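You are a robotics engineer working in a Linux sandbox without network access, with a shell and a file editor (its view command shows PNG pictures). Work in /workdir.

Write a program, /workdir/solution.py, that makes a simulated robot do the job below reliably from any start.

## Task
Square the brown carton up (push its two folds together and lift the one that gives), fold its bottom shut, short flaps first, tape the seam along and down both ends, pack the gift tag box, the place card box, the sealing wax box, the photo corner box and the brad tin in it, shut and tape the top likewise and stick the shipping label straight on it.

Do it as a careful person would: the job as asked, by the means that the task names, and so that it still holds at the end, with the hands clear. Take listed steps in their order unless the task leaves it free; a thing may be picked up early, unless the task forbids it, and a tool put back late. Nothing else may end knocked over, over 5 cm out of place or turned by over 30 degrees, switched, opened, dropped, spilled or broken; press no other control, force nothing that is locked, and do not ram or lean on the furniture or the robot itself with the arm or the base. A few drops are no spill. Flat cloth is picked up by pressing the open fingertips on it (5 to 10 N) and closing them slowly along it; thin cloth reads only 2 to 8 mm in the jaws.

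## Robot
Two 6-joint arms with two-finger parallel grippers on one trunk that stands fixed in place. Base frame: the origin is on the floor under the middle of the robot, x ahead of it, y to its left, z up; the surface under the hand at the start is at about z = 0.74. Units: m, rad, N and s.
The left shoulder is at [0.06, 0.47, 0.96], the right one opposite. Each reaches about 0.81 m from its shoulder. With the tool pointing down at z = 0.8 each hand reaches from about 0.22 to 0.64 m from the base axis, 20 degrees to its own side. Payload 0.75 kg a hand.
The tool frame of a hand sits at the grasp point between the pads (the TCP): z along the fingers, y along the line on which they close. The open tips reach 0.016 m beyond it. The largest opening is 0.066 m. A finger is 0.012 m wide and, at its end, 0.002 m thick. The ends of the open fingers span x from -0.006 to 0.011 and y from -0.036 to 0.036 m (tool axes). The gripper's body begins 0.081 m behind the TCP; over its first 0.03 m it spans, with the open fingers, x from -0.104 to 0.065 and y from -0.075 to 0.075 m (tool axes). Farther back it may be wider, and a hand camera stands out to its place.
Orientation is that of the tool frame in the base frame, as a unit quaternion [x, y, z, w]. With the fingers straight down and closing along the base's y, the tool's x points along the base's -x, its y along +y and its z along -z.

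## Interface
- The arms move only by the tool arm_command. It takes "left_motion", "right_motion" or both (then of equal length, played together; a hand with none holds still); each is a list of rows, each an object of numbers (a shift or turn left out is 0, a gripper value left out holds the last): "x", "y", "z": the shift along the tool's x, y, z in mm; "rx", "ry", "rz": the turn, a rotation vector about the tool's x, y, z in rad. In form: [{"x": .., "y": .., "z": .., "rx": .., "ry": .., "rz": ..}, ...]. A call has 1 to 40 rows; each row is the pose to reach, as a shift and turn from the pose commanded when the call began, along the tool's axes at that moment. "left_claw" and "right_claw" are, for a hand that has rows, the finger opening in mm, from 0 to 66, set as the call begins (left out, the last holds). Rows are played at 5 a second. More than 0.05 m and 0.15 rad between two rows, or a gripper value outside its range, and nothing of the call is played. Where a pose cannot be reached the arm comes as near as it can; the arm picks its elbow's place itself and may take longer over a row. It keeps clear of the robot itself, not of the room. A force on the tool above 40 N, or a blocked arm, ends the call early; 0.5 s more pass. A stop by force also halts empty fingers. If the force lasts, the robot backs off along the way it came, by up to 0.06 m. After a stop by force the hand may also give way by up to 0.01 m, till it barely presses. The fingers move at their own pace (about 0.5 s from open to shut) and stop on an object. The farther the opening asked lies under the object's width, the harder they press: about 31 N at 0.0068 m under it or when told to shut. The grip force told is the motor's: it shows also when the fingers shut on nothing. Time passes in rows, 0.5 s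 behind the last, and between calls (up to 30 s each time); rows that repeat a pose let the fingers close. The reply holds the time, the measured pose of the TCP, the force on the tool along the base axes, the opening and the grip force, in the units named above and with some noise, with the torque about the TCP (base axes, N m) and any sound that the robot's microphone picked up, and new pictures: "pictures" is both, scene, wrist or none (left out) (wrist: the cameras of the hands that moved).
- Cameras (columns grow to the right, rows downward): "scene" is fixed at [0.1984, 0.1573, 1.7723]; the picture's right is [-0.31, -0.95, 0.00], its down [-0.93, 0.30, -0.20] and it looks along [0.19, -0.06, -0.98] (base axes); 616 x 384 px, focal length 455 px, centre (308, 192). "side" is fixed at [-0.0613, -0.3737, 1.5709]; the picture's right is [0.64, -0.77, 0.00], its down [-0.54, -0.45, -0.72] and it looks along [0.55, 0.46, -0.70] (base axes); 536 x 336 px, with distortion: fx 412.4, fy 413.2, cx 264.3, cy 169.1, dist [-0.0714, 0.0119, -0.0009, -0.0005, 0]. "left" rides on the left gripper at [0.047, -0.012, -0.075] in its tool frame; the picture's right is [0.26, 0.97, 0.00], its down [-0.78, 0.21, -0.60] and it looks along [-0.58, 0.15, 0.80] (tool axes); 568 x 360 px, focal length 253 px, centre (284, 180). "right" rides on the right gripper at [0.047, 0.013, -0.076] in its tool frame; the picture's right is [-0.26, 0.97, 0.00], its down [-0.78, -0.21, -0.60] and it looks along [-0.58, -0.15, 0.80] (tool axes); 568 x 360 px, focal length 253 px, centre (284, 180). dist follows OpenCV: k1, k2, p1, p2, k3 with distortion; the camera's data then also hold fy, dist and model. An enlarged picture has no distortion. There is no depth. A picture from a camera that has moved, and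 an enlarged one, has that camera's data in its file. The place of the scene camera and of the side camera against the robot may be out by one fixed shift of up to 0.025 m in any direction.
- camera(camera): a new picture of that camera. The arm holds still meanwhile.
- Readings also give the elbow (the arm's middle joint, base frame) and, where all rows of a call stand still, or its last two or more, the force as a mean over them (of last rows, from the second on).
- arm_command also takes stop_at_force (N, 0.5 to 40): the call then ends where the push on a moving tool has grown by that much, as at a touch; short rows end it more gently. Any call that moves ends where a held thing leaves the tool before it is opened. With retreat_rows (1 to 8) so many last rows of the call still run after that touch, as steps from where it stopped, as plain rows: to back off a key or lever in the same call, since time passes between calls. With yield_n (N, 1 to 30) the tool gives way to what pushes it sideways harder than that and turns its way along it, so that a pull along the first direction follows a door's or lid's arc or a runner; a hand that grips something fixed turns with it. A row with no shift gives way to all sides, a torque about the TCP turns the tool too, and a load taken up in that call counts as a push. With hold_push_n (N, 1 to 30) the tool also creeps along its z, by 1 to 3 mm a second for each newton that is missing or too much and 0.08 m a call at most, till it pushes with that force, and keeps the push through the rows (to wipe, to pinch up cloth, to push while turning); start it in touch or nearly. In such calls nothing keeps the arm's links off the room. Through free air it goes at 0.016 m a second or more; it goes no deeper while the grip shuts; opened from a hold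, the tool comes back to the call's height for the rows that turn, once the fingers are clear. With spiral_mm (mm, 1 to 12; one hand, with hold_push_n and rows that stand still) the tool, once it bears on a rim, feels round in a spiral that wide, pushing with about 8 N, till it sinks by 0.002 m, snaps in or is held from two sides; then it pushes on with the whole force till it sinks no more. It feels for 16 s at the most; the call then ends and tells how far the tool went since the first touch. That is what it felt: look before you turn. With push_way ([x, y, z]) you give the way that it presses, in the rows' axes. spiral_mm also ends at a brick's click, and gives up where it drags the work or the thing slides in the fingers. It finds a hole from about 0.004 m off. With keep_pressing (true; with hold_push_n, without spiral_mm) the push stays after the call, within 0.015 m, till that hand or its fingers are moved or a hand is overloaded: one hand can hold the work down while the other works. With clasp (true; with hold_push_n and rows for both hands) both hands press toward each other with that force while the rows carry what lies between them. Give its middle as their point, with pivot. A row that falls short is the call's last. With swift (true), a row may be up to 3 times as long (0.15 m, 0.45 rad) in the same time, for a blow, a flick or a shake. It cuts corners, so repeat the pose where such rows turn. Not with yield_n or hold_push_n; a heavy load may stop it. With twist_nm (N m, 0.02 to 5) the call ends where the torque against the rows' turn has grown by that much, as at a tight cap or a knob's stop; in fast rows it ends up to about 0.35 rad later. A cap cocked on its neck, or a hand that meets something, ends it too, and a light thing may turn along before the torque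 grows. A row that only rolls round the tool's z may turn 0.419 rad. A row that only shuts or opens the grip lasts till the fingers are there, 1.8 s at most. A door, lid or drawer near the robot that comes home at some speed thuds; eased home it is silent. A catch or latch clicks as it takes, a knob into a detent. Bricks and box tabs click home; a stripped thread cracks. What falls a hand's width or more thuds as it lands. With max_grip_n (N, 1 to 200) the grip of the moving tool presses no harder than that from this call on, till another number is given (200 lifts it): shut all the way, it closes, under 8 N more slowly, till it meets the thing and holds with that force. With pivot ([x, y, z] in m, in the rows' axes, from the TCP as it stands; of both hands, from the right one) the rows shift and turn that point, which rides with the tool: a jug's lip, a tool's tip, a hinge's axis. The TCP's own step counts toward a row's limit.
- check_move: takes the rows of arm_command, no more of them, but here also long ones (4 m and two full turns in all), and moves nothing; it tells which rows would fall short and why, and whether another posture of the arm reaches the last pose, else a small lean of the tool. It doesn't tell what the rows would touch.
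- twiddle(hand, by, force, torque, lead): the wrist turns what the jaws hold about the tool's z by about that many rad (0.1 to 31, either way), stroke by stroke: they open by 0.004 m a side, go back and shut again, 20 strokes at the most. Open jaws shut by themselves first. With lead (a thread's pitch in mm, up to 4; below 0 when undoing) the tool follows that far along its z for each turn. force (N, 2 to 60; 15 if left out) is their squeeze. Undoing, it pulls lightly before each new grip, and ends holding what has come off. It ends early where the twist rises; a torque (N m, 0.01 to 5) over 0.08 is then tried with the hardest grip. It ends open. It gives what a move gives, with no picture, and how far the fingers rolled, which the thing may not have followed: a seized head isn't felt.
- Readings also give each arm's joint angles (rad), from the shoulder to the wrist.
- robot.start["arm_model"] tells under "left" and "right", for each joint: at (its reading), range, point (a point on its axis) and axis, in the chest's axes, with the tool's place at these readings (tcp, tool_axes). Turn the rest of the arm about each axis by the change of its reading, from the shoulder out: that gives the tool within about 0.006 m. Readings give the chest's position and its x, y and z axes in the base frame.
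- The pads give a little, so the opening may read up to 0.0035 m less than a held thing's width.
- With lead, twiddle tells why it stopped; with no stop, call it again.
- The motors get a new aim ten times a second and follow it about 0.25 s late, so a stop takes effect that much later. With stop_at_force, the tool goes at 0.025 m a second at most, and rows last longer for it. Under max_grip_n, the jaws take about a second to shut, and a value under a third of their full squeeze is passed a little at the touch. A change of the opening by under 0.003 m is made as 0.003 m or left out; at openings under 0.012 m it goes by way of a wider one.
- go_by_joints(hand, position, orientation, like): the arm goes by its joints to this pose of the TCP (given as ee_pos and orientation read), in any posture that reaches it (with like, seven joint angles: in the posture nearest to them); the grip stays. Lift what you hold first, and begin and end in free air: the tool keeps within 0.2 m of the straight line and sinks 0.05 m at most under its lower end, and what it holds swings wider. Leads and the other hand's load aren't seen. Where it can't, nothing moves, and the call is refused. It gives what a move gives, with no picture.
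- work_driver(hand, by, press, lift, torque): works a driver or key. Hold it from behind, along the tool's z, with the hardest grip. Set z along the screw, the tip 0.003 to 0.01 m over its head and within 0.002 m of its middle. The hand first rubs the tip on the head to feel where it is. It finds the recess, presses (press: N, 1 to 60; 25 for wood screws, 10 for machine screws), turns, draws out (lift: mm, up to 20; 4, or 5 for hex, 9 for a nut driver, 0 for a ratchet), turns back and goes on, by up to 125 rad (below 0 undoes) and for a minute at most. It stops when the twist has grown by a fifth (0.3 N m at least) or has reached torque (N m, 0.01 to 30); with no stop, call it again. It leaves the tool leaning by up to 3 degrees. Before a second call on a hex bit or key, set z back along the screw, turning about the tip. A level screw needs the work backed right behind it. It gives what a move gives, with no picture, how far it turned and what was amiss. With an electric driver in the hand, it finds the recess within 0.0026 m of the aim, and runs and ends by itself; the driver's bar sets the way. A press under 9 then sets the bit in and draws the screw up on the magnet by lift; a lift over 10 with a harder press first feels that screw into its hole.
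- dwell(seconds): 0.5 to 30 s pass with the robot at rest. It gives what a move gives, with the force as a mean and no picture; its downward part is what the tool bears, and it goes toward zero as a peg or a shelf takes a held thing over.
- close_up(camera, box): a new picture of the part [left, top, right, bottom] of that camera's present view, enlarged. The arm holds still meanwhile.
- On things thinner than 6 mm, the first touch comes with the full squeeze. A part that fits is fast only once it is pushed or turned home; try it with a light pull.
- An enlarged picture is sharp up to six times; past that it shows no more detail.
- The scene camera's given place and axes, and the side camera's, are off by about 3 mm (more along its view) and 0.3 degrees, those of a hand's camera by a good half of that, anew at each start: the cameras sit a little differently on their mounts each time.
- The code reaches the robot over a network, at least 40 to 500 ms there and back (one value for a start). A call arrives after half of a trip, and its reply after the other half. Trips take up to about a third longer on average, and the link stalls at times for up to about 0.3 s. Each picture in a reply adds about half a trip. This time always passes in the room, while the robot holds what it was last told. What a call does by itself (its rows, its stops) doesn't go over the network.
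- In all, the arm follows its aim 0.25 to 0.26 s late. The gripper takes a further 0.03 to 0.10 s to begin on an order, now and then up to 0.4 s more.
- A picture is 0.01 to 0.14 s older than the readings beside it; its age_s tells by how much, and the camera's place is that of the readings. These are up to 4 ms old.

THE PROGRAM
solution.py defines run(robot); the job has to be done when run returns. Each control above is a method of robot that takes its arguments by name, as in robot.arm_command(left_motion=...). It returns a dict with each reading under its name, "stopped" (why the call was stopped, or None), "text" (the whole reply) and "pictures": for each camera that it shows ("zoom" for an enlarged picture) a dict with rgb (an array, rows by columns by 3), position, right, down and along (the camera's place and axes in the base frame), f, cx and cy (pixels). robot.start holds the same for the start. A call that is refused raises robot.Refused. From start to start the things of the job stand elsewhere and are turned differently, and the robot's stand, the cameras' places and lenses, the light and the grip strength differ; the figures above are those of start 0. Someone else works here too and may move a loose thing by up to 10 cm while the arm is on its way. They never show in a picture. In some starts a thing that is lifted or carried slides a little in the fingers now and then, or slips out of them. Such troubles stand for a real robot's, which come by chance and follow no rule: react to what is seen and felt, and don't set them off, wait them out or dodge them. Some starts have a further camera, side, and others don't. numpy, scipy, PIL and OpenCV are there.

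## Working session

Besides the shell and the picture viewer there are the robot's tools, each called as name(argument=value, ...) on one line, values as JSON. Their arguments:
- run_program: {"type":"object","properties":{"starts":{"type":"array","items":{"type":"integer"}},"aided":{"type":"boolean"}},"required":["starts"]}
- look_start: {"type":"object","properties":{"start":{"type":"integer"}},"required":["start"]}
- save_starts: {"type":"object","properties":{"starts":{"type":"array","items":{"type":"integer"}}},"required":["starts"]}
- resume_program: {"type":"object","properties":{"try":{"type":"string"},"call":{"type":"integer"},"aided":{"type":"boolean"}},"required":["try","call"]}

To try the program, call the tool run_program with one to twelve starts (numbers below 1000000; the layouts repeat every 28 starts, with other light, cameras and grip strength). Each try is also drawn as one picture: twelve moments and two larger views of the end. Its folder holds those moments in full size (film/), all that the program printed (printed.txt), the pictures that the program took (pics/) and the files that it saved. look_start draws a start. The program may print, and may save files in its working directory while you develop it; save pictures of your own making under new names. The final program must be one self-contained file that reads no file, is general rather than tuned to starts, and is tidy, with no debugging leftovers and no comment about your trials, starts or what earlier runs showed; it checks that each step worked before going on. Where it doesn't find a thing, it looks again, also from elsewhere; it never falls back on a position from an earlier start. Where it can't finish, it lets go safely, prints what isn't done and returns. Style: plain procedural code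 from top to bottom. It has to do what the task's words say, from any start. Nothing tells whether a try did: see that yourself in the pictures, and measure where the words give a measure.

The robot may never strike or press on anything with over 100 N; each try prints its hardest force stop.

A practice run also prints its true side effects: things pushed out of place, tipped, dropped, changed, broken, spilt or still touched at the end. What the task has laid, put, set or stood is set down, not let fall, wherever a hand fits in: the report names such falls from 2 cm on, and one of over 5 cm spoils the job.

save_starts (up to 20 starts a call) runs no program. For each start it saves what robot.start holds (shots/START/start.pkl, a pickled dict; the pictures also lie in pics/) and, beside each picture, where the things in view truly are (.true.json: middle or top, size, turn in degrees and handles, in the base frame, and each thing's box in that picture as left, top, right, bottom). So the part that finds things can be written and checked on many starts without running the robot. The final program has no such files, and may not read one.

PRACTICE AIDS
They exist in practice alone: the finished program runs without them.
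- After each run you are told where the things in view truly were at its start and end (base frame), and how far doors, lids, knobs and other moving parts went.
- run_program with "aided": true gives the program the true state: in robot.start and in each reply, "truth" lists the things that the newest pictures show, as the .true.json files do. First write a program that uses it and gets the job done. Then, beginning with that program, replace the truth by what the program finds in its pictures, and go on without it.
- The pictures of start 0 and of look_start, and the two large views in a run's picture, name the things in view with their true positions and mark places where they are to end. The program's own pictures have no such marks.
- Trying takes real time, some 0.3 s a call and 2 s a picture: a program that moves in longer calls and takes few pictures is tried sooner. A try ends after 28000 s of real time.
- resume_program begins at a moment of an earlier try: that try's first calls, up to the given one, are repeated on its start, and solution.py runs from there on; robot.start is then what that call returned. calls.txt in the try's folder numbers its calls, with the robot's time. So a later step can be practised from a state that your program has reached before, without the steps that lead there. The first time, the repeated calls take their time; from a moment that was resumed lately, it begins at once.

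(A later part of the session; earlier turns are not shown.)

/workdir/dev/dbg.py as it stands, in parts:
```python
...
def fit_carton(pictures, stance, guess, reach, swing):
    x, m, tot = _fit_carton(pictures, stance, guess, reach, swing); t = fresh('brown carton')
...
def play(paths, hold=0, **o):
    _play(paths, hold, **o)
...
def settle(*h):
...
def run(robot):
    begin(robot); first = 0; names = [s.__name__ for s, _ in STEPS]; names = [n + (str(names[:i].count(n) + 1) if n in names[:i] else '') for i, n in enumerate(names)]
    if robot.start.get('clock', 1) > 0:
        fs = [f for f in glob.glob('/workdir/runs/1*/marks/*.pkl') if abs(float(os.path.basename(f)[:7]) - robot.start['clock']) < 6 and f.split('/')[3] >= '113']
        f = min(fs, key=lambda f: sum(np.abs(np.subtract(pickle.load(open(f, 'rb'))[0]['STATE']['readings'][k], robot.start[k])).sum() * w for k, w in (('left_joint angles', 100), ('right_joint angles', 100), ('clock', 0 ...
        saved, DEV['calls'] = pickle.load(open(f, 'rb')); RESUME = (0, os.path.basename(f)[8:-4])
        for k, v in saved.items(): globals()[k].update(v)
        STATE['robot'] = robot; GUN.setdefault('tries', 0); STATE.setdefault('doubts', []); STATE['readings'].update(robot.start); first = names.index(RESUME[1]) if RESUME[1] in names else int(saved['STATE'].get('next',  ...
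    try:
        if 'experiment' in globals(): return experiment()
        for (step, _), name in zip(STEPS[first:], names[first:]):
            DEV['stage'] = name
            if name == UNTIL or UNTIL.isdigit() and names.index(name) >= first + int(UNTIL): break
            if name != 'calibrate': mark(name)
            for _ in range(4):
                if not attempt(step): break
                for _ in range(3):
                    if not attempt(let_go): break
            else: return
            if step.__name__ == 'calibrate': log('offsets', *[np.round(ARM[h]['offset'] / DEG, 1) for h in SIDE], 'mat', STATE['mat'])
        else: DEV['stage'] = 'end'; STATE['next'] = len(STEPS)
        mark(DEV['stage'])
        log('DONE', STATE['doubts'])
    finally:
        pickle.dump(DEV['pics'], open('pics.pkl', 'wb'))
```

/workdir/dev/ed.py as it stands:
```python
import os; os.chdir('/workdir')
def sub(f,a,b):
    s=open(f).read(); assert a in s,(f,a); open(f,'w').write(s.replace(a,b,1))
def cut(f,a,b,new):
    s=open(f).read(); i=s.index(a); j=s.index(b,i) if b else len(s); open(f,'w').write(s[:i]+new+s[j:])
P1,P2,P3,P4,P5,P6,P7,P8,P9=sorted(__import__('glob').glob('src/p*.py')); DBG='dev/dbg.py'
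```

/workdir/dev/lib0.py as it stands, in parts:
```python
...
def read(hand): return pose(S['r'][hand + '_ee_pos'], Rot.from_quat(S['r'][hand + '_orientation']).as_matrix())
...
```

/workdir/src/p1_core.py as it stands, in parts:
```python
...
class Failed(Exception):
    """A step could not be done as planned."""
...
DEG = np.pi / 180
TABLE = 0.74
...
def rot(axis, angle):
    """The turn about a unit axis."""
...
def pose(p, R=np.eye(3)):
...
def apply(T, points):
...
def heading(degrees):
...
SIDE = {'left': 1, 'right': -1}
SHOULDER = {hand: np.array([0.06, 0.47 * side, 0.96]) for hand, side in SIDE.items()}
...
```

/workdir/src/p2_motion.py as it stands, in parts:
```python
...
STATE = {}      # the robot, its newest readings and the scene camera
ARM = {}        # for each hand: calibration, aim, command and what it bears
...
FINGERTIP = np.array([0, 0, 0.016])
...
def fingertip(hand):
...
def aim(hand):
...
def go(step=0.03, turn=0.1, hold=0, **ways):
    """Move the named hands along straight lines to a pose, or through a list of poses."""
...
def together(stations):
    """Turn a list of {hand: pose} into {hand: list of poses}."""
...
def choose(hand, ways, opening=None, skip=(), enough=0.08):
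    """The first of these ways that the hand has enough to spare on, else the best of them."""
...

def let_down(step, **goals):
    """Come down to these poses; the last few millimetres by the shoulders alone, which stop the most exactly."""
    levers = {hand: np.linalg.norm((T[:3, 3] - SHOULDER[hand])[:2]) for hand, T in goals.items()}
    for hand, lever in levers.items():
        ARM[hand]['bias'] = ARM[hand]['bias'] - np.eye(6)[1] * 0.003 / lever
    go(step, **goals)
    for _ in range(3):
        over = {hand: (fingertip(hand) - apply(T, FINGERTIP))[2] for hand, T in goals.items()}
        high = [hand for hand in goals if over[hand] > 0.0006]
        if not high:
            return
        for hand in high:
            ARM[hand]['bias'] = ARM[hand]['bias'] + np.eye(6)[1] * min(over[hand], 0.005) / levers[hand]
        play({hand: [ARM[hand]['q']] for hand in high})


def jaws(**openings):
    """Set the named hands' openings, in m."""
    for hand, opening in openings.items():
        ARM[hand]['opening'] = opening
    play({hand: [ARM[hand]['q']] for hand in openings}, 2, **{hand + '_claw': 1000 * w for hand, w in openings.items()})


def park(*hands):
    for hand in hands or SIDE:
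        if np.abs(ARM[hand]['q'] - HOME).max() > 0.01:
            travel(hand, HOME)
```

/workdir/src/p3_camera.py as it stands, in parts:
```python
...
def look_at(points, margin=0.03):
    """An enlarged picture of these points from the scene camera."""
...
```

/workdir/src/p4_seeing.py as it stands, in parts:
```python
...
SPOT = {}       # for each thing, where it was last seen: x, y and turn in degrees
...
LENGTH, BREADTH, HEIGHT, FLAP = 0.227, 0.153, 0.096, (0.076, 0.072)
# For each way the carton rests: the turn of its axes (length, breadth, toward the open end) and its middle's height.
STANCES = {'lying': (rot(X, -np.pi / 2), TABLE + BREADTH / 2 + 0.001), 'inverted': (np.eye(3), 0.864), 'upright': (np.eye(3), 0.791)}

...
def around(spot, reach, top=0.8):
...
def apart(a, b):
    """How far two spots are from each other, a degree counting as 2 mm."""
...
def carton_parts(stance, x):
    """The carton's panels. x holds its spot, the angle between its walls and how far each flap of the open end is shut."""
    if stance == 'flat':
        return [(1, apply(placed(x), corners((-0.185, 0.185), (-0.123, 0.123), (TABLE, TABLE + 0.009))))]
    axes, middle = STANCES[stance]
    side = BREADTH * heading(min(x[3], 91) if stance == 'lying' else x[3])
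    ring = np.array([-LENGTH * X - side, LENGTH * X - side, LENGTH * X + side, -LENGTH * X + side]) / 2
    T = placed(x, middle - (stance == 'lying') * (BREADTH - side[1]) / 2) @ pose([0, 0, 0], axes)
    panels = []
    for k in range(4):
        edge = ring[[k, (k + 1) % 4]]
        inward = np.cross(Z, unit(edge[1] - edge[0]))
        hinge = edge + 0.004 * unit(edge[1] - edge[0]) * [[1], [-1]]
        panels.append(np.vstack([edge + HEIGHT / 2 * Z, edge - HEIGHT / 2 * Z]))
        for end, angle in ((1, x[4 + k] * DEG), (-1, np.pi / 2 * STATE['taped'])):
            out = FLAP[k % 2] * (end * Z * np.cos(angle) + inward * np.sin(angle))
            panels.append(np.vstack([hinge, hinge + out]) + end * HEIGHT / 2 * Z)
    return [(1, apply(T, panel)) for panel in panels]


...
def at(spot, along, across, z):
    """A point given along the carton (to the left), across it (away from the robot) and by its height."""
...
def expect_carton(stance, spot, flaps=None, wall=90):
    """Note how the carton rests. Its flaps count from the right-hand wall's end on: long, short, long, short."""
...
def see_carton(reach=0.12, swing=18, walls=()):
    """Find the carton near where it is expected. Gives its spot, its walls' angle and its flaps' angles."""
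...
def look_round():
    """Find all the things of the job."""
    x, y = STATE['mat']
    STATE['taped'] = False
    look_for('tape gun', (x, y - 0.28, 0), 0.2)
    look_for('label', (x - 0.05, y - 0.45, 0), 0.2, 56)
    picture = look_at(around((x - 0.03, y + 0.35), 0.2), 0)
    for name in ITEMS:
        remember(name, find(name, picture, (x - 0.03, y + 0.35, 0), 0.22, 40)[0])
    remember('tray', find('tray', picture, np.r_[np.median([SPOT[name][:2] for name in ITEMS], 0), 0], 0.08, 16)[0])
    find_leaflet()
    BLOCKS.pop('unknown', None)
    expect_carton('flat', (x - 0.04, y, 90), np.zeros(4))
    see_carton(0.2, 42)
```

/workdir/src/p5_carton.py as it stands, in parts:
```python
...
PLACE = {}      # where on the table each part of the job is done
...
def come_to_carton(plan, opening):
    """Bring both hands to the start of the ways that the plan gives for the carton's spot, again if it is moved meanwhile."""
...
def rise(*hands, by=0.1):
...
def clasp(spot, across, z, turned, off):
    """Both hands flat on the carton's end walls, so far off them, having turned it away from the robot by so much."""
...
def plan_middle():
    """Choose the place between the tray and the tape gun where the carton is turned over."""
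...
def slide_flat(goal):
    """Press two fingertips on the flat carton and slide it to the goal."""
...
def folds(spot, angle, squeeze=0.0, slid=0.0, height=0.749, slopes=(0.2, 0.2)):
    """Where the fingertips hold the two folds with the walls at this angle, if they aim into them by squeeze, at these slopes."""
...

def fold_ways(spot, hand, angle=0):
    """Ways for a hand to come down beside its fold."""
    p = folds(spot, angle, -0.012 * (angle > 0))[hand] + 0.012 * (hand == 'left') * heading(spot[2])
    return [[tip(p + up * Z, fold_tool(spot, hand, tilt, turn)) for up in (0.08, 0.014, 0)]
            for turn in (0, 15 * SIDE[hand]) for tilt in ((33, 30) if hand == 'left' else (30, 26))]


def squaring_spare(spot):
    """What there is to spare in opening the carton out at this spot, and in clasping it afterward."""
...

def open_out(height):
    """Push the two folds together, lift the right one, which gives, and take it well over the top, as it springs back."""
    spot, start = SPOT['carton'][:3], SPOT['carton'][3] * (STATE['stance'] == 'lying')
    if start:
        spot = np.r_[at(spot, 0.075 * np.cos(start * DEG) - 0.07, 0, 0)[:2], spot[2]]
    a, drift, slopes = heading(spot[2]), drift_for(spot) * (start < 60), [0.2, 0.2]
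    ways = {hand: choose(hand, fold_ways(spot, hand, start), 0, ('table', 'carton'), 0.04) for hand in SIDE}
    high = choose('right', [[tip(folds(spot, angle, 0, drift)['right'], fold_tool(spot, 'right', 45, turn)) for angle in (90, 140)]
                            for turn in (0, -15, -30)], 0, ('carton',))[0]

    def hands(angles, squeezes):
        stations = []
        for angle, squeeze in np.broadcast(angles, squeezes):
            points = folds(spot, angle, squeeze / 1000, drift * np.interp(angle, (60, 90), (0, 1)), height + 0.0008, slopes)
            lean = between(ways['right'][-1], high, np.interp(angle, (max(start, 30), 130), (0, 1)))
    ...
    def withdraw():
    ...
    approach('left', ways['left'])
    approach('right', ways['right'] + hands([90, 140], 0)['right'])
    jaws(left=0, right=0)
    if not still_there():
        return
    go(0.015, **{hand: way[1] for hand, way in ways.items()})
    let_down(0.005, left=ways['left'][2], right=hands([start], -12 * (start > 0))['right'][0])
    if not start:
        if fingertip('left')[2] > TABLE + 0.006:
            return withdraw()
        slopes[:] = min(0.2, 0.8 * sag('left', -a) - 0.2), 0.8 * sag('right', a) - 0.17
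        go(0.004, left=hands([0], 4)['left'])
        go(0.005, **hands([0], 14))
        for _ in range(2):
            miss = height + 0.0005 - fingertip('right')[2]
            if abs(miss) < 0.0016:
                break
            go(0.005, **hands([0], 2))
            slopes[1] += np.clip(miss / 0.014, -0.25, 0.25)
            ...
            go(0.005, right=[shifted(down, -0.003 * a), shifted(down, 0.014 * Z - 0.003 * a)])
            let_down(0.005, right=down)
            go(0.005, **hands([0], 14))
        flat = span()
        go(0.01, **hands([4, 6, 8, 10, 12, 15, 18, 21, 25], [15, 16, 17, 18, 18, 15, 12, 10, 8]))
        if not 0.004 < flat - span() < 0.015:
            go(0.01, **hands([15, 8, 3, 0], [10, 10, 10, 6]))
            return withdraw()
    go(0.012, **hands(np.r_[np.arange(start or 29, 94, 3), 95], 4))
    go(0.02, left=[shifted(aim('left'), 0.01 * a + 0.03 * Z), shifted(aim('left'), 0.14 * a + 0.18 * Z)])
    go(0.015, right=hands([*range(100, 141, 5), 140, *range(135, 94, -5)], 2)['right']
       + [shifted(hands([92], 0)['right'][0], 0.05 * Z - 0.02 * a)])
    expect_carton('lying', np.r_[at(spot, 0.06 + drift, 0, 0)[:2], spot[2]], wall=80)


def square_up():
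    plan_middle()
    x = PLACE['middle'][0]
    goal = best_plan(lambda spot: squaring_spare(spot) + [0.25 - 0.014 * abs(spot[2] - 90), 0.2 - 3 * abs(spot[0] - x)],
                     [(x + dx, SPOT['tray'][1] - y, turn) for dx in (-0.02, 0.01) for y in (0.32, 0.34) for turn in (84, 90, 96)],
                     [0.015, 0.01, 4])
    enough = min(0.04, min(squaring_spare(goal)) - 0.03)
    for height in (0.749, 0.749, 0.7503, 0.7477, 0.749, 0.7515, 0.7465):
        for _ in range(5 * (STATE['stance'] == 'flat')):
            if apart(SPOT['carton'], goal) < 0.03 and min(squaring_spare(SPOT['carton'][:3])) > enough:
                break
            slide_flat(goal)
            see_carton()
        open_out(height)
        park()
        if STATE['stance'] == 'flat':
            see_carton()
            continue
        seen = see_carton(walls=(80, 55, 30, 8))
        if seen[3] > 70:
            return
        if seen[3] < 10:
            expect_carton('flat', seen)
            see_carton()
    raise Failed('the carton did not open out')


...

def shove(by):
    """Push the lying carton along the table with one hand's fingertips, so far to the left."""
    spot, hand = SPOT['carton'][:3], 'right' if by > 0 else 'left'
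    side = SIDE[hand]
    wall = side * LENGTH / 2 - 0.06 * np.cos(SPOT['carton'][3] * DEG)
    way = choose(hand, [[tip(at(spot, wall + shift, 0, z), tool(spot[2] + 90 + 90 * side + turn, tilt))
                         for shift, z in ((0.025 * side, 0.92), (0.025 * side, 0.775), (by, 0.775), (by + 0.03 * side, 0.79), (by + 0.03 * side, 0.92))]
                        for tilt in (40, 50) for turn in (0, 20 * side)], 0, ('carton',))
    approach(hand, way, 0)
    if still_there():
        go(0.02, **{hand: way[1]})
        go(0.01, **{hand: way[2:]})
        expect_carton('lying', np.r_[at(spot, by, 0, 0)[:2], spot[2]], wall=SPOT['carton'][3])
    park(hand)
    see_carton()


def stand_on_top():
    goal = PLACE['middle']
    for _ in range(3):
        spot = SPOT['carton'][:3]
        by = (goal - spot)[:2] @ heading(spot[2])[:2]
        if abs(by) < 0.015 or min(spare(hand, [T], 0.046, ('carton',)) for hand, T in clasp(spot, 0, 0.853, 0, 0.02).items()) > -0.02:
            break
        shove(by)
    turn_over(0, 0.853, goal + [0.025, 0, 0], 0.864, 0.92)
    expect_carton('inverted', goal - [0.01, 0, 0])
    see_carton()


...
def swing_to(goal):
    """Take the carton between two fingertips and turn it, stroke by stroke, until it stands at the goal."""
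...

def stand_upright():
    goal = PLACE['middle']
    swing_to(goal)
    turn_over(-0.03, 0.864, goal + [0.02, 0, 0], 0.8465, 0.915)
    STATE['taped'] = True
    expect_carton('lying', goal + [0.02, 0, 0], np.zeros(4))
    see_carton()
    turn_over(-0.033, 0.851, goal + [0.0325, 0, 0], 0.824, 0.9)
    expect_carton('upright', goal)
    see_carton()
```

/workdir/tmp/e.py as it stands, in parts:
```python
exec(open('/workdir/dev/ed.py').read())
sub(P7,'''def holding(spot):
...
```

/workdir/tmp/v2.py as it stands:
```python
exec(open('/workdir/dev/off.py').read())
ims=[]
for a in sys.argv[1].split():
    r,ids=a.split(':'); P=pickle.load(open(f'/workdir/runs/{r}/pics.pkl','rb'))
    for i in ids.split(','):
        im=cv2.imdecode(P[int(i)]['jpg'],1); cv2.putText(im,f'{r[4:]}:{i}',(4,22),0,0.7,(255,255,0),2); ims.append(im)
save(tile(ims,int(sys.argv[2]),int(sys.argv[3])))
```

```bash
cd /workdir && sed -n 1295,1297p runs/128_start63/solution.py | cut -c1-150; grep -v "MARK" runs/128_start63/log.txt | sed -n 1,22p | cut -c1-130; awk '$1>96 && $1<112' runs/128_start63/moves.txt | cut -c1-130; echo; grep -v "MARK" runs/128_start67/log.txt | sed -n 1,14p | cut -c1-130;  awk '$1>96 && $1<122' runs/128_start67/moves.txt | cut -c1-130; ls runs/128_start67/film
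```

```text
    def withdraw():
        go(0.006, **hands([0], -8))
        go(0.01, **{hand: [aim(hand) @ pose(-0.03 * Z), shifted(aim(hand) @ pose(-0.03 * Z), 0.06 * Z)] for hand in SIDE})
  71 offsets [-1.1  0.1  0.3  3.7  0.8 -0.8] [ 0.3 -0.1  0.  -0.9 -0.1 -1.4] mat [ 0.485 -0.05 ]
  71 tape gun scene 15 [ 460 -283] -8.8 m0.96
  71 label scene 17 [ 359 -466] -35.0 m0.81
  71 tray scene 18 [391 337] -10.0 m0.98
  71 carton 19 flat [408 -33] 79.5 [90  0  0  0  0] m0.96 d [-37  17] 
  71 carton 20 flat [407 -33] 79.5 [90  0  0  0  0] m0.97 d [-1  0] 
  87 carton 21 flat [407 -33] 79.5 [90  0  0  0  0] m0.62 d [0 0] 
  95 carton 22 flat [403   1] 88.2 [90  0  0  0  0] m0.64 d [3 5] 
 100 carton 23 flat [403   2] 88.2 [90  0  0  0  0] m0.98 d [0 1] 
 109 STOP arm_command stopped in row 2 (left hand): the force on the tool passed its limit at 40  l [395 184 754] F[ 4 -1  1] r [ 
 111 FAILED square_up square_up Failed stopped in row 2 (left hand): the force on the tool passed its limit at 40 N (th ['square_u
 130 carton 24 flat [403   1] 88.2 [90  0  0  0  0] m0.98 d [ 0 -1] 
 138 STOP arm_command stopped in row 2 (left hand): the force on the tool passed its limit at 40  l [390 188 753] F[ 3 -2  1] r [ 
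 140 FAILED square_up square_up Failed stopped in row 2 (left hand): the force on the tool passed its limit at 40 N (th ['square_u
 159 carton 25 flat [404   8] 88.4 [90  0  0  0  0] m0.98 d [1 7] 
 174 carton 26 flat [404  18] 89.4 [90  0  0  0  0] m0.98 d [ 0 10] 
 182 carton 27 flat [404  14] 89.4 [90  0  0  0  0] m0.64 d [ 0 -3] 
 190 carton 28 flat [401 -12] 88.9 [90  0  0  0  0] m0.64 d [ 1 -8] 
 196 carton 29 flat [401 -11] 88.9 [90  0  0  0  0] m0.98 d [0 1] 
 225 carton 30 lying [391  42] 88.4 [76  2  0  0 -1] m0.96 d [-12  -6] 
 225 carton 30 lying [398  64] 88.4 [ 55   5 -19  -9  -4] m0.79 d [-5 15] 
 225 carton 30 lying [398  71] 89.9 [ 46   5 -10  -9  -2] m0.76 d [-5 23] 
 100.5 63 l [384 194 822] err [0.2 0.5 1.3] push [0. 0. 0.] F [ 3. -3. -6.] w0.0
 100.5 63 r [ 372 -190  829] err [-0.3 -0.2  0.3] push [0. 0. 0.] F [ 9.  6. -6.] w0.0
 102.9 65 l [384 194 756] err [0.2 0.8 0.3] push [0. 0. 0.] F [-1.  2.  7.] w0.0
 102.9 65 r [ 372 -190  763] err [-0.3 -1.4 -0.4] push [0. 0. 0.] F [2. 1. 4.] w0.0
 104.3 66 l [384 194 742] err [ 5.2 -3.  10.1] push [0. 0. 0.] F [-5.  2. 14.] w0.0
 104.3 66 r [ 372 -190  750] err [-2.5 -2.6  0.3] push [0. 0. 0.] F [-8. -3.  5.] w0.0
 105.3 67 l [384 194 742] err [ 6.5 -3.7  9.9] push [0. 0. 0.] F [-6.  3. 18.] w0.0
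 106.2 68 l [384 194 742] err [ 5.8 -3.9  9. ] push [0. 0. 0.] F [-8.  3. 22.] w0.0
 107.2 69 l [384 194 742] err [ 6.8 -4.7  8.4] push [0. 0. 0.] F [-8.  4. 26.] w0.0

  67 offsets [ 0.1  0.4 -0.2 -0.1 -0.9  1.2] [-0.3  0.1  0.1  1.   0.1  0.9] mat [0.489 0.001]
  67 tape gun scene 15 [ 486 -224] 18.0 m0.98
  67 label scene 17 [ 371 -461] 30.2 m0.85
  67 tray scene 18 [414 374] -20.0 m0.98
  67 carton 19 flat [433  13] 90.5 [90  0  0  0  0] m0.98 d [-17  13] 
  83 carton 20 flat [432  13] 90.2 [90  0  0  0  0] m0.64 d [0 0] 
  91 carton 21 flat [398  54] 88.8 [90  0  0  0  0] m0.63 d [ 8 26] 
  95 carton 22 flat [397  31] 88.8 [90  0  0  0  0] m0.64 d [  0 -23] 
  95 carton 23 flat [397  29] 88.8 [90  0  0  0  0] m0.64 d [ 0 -2] 
 100 carton 24 flat [397  29] 88.8 [90  0  0  0  0] m0.99 d [0 0] 
 118 STOP arm_command stopped in row 22 (left hand): the force on the tool passed its limit at 40 l [382 189 744] F[1 2 2] r [376 
 119 FAILED square_up square_up Failed stopped in row 22 (left hand): the force on the tool passed its limit at 40 N (t ['square_u
 138 carton 25 flat [422  18] 94.8 [90  0  0  0  0] m0.95 d [ 25 -10] 
 143 carton 26 flat [417  21] 92.8 [90  0  0  0  0] m0.96 d [-5  3] 
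 100.5 69 l [376 221 822] err [-0.9 -0.1  1.3] push [0. 0. 0.] F [ 6. -3. -5.] w0.0
 100.5 69 r [ 368 -162  829] err [-0.5 -0.4  0.6] push [0. 0. 0.] F [ 9.  7. -6.] w0.0
 102.6 71 l [376 221 757] err [-1.1  1.1 -2.6] push [0. 0. 0.] F [-2.  2.  4.] w0.0
 102.6 71 r [ 368 -162  763] err [-0.8 -1.  -0.6] push [0. 0. 0.] F [2. 1. 4.] w0.0
 104.0 72 l [376 221 742] err [ 0.4 -0.5  4. ] push [0. 0. 0.] F [-8.  4.  9.] w0.0
 104.0 72 r [ 368 -162  750] err [-2.7 -1.9  0.3] push [0. 0. 0.] F [-6. -4.  5.] w0.0
 104.9 73 l [376 221 742] err [ 1.6 -0.4  2.6] push [0. 0. 0.] F [-13.   6.  14.] w0.0
 105.8 74 l [376 221 742] err [ 1.4 -0.6  2. ] push [0. 0. 0.] F [-10.   5.  16.] w0.0
 105.8 74 r [ 368 -162  750] err [-1.4 -1.8 -0.2] push [0. 0. 0.] F [-4. -2.  5.] w0.0
 106.7 75 l [376 221 742] err [ 1.3 -1.2  1.8] push [0. 0. 0.] F [-10.   5.  20.] w0.0
 108.5 76 l [374 205 743] err [6.9 6.4 1.4] push [0. 0. 0.] F [-8. 17. 20.] w0.0
 110.0 77 l [368 196 745] err [12.3 15.4 -0.9] push [0. 0. 0.] F [-1. 25. 14.] w0.0
 110.0 77 r [ 361 -148  754] err [  8.2 -17.9  -5.2] push [0. 0. 0.] F [ -2. -23.  -3.] w0.0
 112.5 78 l [372 202 744] err [9.4 8.5 0.6] push [0. 0. 0.] F [-4. 12. 10.] w0.0
 112.5 78 r [ 365 -140  809] err [  7.6 -12.5   0. ] push [0. 0. 0.] F [ -1. -16.  -3.] w0.0
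 120.8 82 r [376 -59 893] err [ 4.7 -3.6  0.9] push [0. 0. 0.] F [-1. -6. -5.] w19.2
00_0s.png
01_11s.png
02_30s.png
03_50s.png
04_67s.png
05_83s.png
06_99s.png
07_118s.png
08_143s.png
09_171s.png
10_201s.png
11_224s.png
```

```bash
cd /workdir && grep -v "MARK" runs/128_start70/log.txt | sed -n 1,26p | cut -c1-120; awk '$1>150 && $1<172' runs/128_start70/moves.txt | cut -c1-110; ./mc 128_start70; ./mc 128_start67; ./mc 128_start63 | head -c 200; ls runs/128_start70/film; python3 tmp/v2.py "128_start70:24,29,30,31" 2 560
```

```text
  70 offsets [ 0.2 -0.3 -0.1  0.   2.4 -0.6] [-0.4  0.1  0.2  1.3  1.4 -3.3] mat [0.48 0.05]
  70 tape gun scene 15 [ 447 -188] -6.0 m0.97
  70 label scene 17 [ 441 -368] -23.0 m0.72
  70 tray scene 18 [427 386] 0.0 m0.90
  70 carton 19 flat [468  89] 97.5 [90  0  0  0  0] m0.97 d [28 39] 
  70 carton 20 flat [468  88] 97.8 [90  0  0  0  0] m0.97 d [-1 -1] 
  84 carton 21 flat [468  88] 97.8 [90  0  0  0  0] m0.55 d [1 0] 
  94 carton 22 flat [375  61] 97.2 [90  0  0  0  0] m0.57 d [5 0] 
  98 carton 23 flat [376  61] 97.2 [90  0  0  0  0] m0.55 d [0 0] 
 106 carton 24 flat [374  62] 96.7 [90  0  0  0  0] m0.56 d [3 0] 
 109 carton 25 flat [375  60] 96.9 [90  0  0  0  0] m0.56 d [ 1 -2] 
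 117 carton 26 flat [374  61] 96.4 [90  0  0  0  0] m0.55 d [ 3 -1] 
 124 carton 27 flat [373  61] 95.4 [90  0  0  0  0] m0.93 d [-1  0] 
 154 carton 28 lying [359 138] 100.4 [79 12 11  5  1] m0.84 d [-8 18] 
 154 carton 28 lying [358 162] 102.4 [55 -2  8 -6  3] m0.84 d [-9 42] 
 154 carton 28 lying [364 200] 100.4 [30  4  4 -4 -4] m0.69 d [-4 80] 
 154 carton 28 lying [364 220] 99.4 [12  0  4 -4 -8] m0.64 d [ -3 100] 
 166 carton 29 lying [359 139] 101.2 [71  0 -2 -2  1] m0.87 d [0 1] 
 168 FAILED stand_on_top stand_on_top Failed something is in the way beside the carton ['stand_on_top:1404', 'turn_over:
 195 carton 30 lying [360 135] 101.2 [71  0 -2  6  0] m0.88 d [ 1 -4] 
 222 carton 31 inverted [289 129] 123.0 [ 62 -12  30  61  14] m0.67 d [-101  -16] 
 222 carton 32 inverted [274 112] 137.0 [ 50 -21  26  24  15] m0.67 d [-16 -17] 
 238 carton 33 inverted [267 100] 145.0 [ 42 -30  10  12   9] m0.63 d [ -7 -13] 
 241 carton 34 inverted [267  98] 146.0 [ 42 -36   8  11   9] m0.61 d [ 0 -2] 
 258 carton 35 inverted [299 112] 168.6 [106  20  10  30  -2] m0.79 d [-48  67] 
 258 carton 36 inverted [293 105] 183.6 [104  15  10  36  -1] m0.78 d [-7 -7] 
 165.7 102 l [335 290 973] err [-0.9 -0.6 -1.6] push [0. 0. 0.] F [ 5.  2. -2.] w45.7
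 165.7 102 r [391 -12 973] err [-1.1  1.8  0. ] push [0. 0. 0.] F [-4. -4.  2.] w46.0
 168.0 104 l [338 274 853] err [ 0.4 -0.6  0. ] push [0. 0. 0.] F [-3.  2.  7.] w45.7
 168.0 104 r [388   4 853] err [1.8 0.4 9.3] push [0. 0. 0.] F [-8. -8. 10.] w46.7
 169.4 105 r [390   4 862] err [-0.4  1.5 -4.2] push [0. 0. 0.] F [-1. -1. -2.] w65.8
 171.2 106 r [ 390    4 1000] err [-0.3  2.1 -0.3] push [0. 0. 0.] F [ 0. -1. -7.] w65.8
look_round:43 square_up:43 stand_on_top:96 fold_shut:130
look_round:43 square_up:43
look_round:43 square_up:43 stand_on_top:135 fold_shut:154 lay_strip:212 turn_round:295 lay_strip2:320 stand_upright:402 pack:447 fold_shut2:552 lay_strip3:596 turn_round2:683 lay_strip4:727 stick_labe00_0s.png
01_30s.png
02_55s.png
03_91s.png
04_129s.png
05_166s.png
06_233s.png
07_298s.png
08_415s.png
09_583s.png
10_647s.png
11_745s.png
```

View /workdir/tmp/a.png

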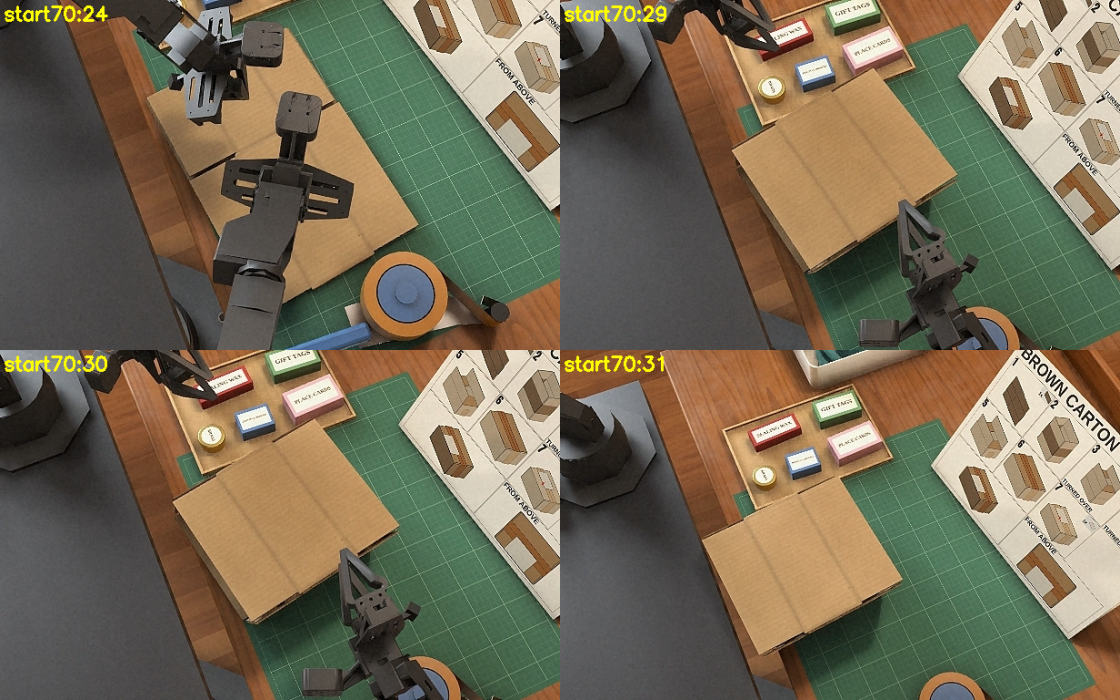

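```bash
cd /workdir && grep -n "taped'\|'lying'" src/*.py dev/*.py | cut -c1-140 | grep -v "^src/p5" ; cat > tmp/e1.py <<'EOF'
exec(open('/workdir/dev/ed.py').read())
cut(P2, "def let_down(step, **goals):", "def jaws(", '''def let_down(step, **goals):
    """Come down to these poses; the last few millimetres by the shoulders alone, which stop the most exactly.

    A hand that hardly follows has come to rest on something, and is not pressed on it."""
    def lower(hand, by):
        ARM[hand]['bias'] = ARM[hand]['bias'] + np.eye(6)[1] * by / np.linalg.norm((goals[hand][:3, 3] - SHOULDER[hand])[:2])

    def over(hand):
        return (fingertip(hand) - apply(goals[hand], FINGERTIP))[2]

    for hand in goals:
        lower(hand, -0.003)
    go(step, **goals)
    high = list(goals)
    for _ in range(3):
        steps = {hand: min(over(hand), 0.005) for hand in high if 0.0006 < over(hand) < 0.008}
        if not steps:
            return
        before = {hand: over(hand) for hand in steps}
        for hand, by in steps.items():
            lower(hand, by)
        play({hand: [ARM[hand]['q']] for hand in steps})
        for hand, by in steps.items():
            if by > 0.002 and before[hand] - over(hand) < 0.3 * by:
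                lower(hand, -by)
                high.remove(hand)


''')
sub(P4, '''# For each way the carton rests: the turn of its axes (length, breadth, toward the open end) and its middle's height.
STANCES = {'lying': (rot(X, -np.pi / 2), TABLE + BREADTH / 2 + 0.001), 'inverted': (np.eye(3), 0.864), 'upright': (np.eye(3), 0.791)}''',
'''# For each way the carton rests: the turn of its axes (length, breadth, toward the open end), its middle's height,
# and how far the flaps of the other end are shut.
STANCES = {'lying': (rot(X, -np.pi / 2), 0.8175, 0), 'inverted': (np.eye(3), 0.864, 0),
           'on its side': (rot(X, -np.pi / 2), 0.8175, 90), 'upright': (np.eye(3), 0.791, 90)}''')
sub(P4, "    axes, middle = STANCES[stance]", "    axes, middle, shut = STANCES[stance]")
sub(P4, "((1, x[4 + k] * DEG), (-1, np.pi / 2 * STATE['taped']))", "((1, x[4 + k] * DEG), (-1, shut * DEG))")
sub(P4, "    STATE['taped'] = False\n", "")
sub(P5, '''def fold_ways(spot, hand, angle=0):
    """Ways for a hand to come down beside its fold."""
    p = folds(spot, angle, -0.012 * (angle > 0))[hand] + 0.012 * (hand == 'left') * heading(spot[2])''', '''def fold_ways(spot, hand, angle=0, wide=0.012):
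    """Ways for a hand to come down beside its fold; the left one so wide of it."""
    p = folds(spot, angle, -0.012 * (angle > 0))[hand] + wide * (hand == 'left') * heading(spot[2])''')
sub(P5, "def open_out(height):", "def open_out(height, wide):")
sub(P5, "choose(hand, fold_ways(spot, hand, start), 0,", "choose(hand, fold_ways(spot, hand, start, wide), 0,")
sub(P5, '''        if fingertip('left')[2] > TABLE + 0.006:
            return withdraw()
''', '''        if fingertip('left')[2] > TABLE + 0.006:
            return rise(*SIDE, by=0.08)
''')
sub(P5, '''    go(0.012, **hands(np.r_[np.arange(start or 29, 94, 3), 95], 4))
''', '''    expect_carton('lying', np.r_[at(spot, 0.06 + drift, 0, 0)[:2], spot[2]], wall=80)
    go(0.012, **hands(np.r_[np.arange(start or 29, 94, 3), 95], 4))
''')
sub(P5, '''0.05 * Z - 0.02 * a)])
    expect_carton('lying', np.r_[at(spot, 0.06 + drift, 0, 0)[:2], spot[2]], wall=80)
''', '''0.05 * Z - 0.02 * a)])
''')
cut(P5, "    for height in (0.749, 0.749,", "def shove(by):", '''    for height, wide in zip((0.749, 0.749, 0.7503, 0.7477, 0.749, 0.7515, 0.7465, 0.749), (0.012, 0.018, 0.018, 0.012) * 2):
        if stands_open():
            return
        for _ in range(4 * (STATE['stance'] == 'flat')):
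            if apart(SPOT['carton'], goal) < 0.008 or apart(SPOT['carton'], goal) < 0.03 and min(squaring_spare(SPOT['carton'][:3])) > enough:
                break
            slide_flat(goal)
            see_carton()
        open_out(height, wide)
        park()
    raise Failed('the carton did not open out')


def rests(stance, spot):
    """See whether the carton now rests in this way, near this spot, rather than as it did."""
    picture = look_at(around(spot, 0.24, 0.97), 0)
    guesses = {STATE['stance']: SPOT['carton'], stance: np.r_[spot, 90, np.zeros(4)]}
    fits = {name: fit_carton([picture], name, guess, 0.12, 18) for name, guess in guesses.items()}
    best = max(fits, key=lambda name: fits[name][2])
    expect_carton(best, fits[best][0], guesses[best][4:], guesses[best][3])
    see_carton()
    return best == stance


def turn_over(stance, across, z, goal, goal_z, top):
    """Clasp the carton by its end walls and give it a quarter turn into this stance. The goal is where the clasped points end up."""
    def plan(spot):
        lean = max(0, BREADTH / 4 * np.cos(SPOT['carton'][3] * DEG)) * (STATE['stance'] == 'lying')
        start = np.r_[at(spot, -lean, across, 0)[:2], spot[2]]
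        return together([clasp(start, 0, z + up, 0, off) for up, off in ((0.12, 0.036 + lean), (0, 0.02 + lean), (0, -0.008))]
                        + [clasp(start + (goal - start) * t / 90, 0, top, t, -0.008) for t in range(0, 91, 5)]
                        + [clasp(goal, 0, goal_z + up, 90, off) for up, off in ((0, -0.008), (0, 0.025), (0.13, 0.04))])

    if STATE.pop('turning', False) and rests(stance, PLACE['middle']):
        return
    left, right = come_to_carton(plan, 0.046).values()
    go(0.02, left=left[1], right=right[1])
    settle(*SIDE)
    if any(map(blocked, SIDE)):
        go(0.01, **{hand: aim(hand) @ pose(-0.02 * Z) for hand in SIDE})
        raise Failed('something is in the way beside the carton')
    STATE['turning'] = True
    for step, part in (0.005, slice(2, 3)), (0.015, slice(3, -3)), (0.008, slice(-3, -1)), (0.03, slice(-1, None)):
        go(step, left=left[part], right=right[part])
    park()
    del STATE['turning']
    if not rests(stance, PLACE['middle']):
        raise Failed('the carton did not turn over')


''')
sub(P5, '''def square_up():
    plan_middle()''', '''def stands_open():
    """See how the carton is: flat, partly open, or well open, which is what this tells."""
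    if STATE['stance'] == 'lying':
        seen = see_carton(walls=(80, 55, 30, 8))
        if seen[3] > 10:
            return seen[3] > 70
        expect_carton('flat', seen)
    see_carton()
    return False


def square_up():
    plan_middle()''')
sub(P5, '''    for _ in range(3):
        spot = SPOT['carton'][:3]
        by = (goal - spot)''', '''    for _ in range(3 * ('turning' not in STATE)):
        spot = SPOT['carton'][:3]
        by = (goal - spot)''')
sub(P5, '''    turn_over(0, 0.853, goal + [0.025, 0, 0], 0.864, 0.92)
    expect_carton('inverted', goal - [0.01, 0, 0])
    see_carton()
''', '''    turn_over('inverted', 0, 0.853, goal + [0.025, 0, 0], 0.864, 0.92)
''')
cut(P5, "def stand_upright():", None, '''def stand_upright():
    goal = PLACE['middle']
    if STATE['stance'] == 'inverted':
        if 'turning' not in STATE:
            swing_to(goal)
        turn_over('on its side', -0.03, 0.864, goal + [0.02, 0, 0], 0.8465, 0.915)
    turn_over('upright', -0.033, 0.851, goal + [0.0325, 0, 0], 0.824, 0.9)
''')
EOF
python3 tmp/e1.py; sed -n 40,60p dev/off.py | cut -c1-260; grep -h "carton.*\(lying\|inverted\|upright\)" runs/128_start56/log.txt | cut -c1-90 | sed -n '1,8p'
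```

```text
src/p4_seeing.py:16:STANCES = {'lying': (rot(X, -np.pi / 2), TABLE + BREADTH / 2 + 0.001), 'inverted': (np.eye(3), 0.864), 'upright': (np.ey
src/p4_seeing.py:241:    side = BREADTH * heading(min(x[3], 91) if stance == 'lying' else x[3])
src/p4_seeing.py:243:    T = placed(x, middle - (stance == 'lying') * (BREADTH - side[1]) / 2) @ pose([0, 0, 0], axes)
src/p4_seeing.py:250:        for end, angle in ((1, x[4 + k] * DEG), (-1, np.pi / 2 * STATE['taped'])):
src/p4_seeing.py:321:    STATE['taped'] = False
src/p6_flaps.py:34:    raise Failed('the carton could not be moved to where it is taped')
dev/dbg.py:84:    c = _contrast(p, places); v = (np.linalg.norm(c, axis=1) > 0.045) & (c[:, 2] > -0.33) if p['camera'] == 'scene' else c[:, 
dev/lay.py:10:    D=truth(i); BLOCKS.clear(); SPOT.clear(); PLACE.clear(); STATE['taped']=False
    f = (sorted(glob.glob(f'/workdir/runs/{run}/marks/*{stage or ""}.pkl')) or [open(f'/workdir/runs/{run}/log.txt').readline().split()[2]])[-1]
    for k, v in pickle.load(open(f, 'rb'))[0].items(): globals()[k].update(v)
    P = pickle.load(open(f'/workdir/runs/{run}/pics.pkl', 'rb'))
    for p in P: p['rgb'] = cv2.imdecode(p['jpg'], 1)
    return P
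def outline(p, parts, im=None, c=(255, 0, 255)):
    im = p['rgb'].copy() if im is None else im; L = paint(p, parts); im[cv2.dilate(L, np.ones((2, 2), np.uint8)) != cv2.erode(L, np.ones((2, 2), np.uint8))] = c; return im
 205 carton 28 lying [383 104] 104.0 [76 -1 -6 -3  0] m0.95 d [0 2] 
 205 carton 28 lying [385 120] 104.0 [59  3  6 -3 -1] m0.82 d [ 2 18] 
 205 carton 28 lying [387 123] 103.5 [56  2  5 -2 -4] m0.81 d [ 5 21] 
 205 carton 28 lying [388 122] 103.0 [56  2  4 -4 -4] m0.81 d [ 5 20] 
 218 carton 29 lying [383 105] 103.8 [75  3 -2 -3  0] m0.95 d [1 1] 
 247 carton 30 inverted [394 158] 90.2 [90  0 -4  2 -2] m0.93 d [4 0] 
 261 carton 31 inverted [394 158] 90.2 [90  0 -2  2 -2] m0.69 d [0 0] 
 282 carton 32 inverted [365  -3] 143.3 [78 -2  4  0  0] m0.82 d [ 6 -5] 
```

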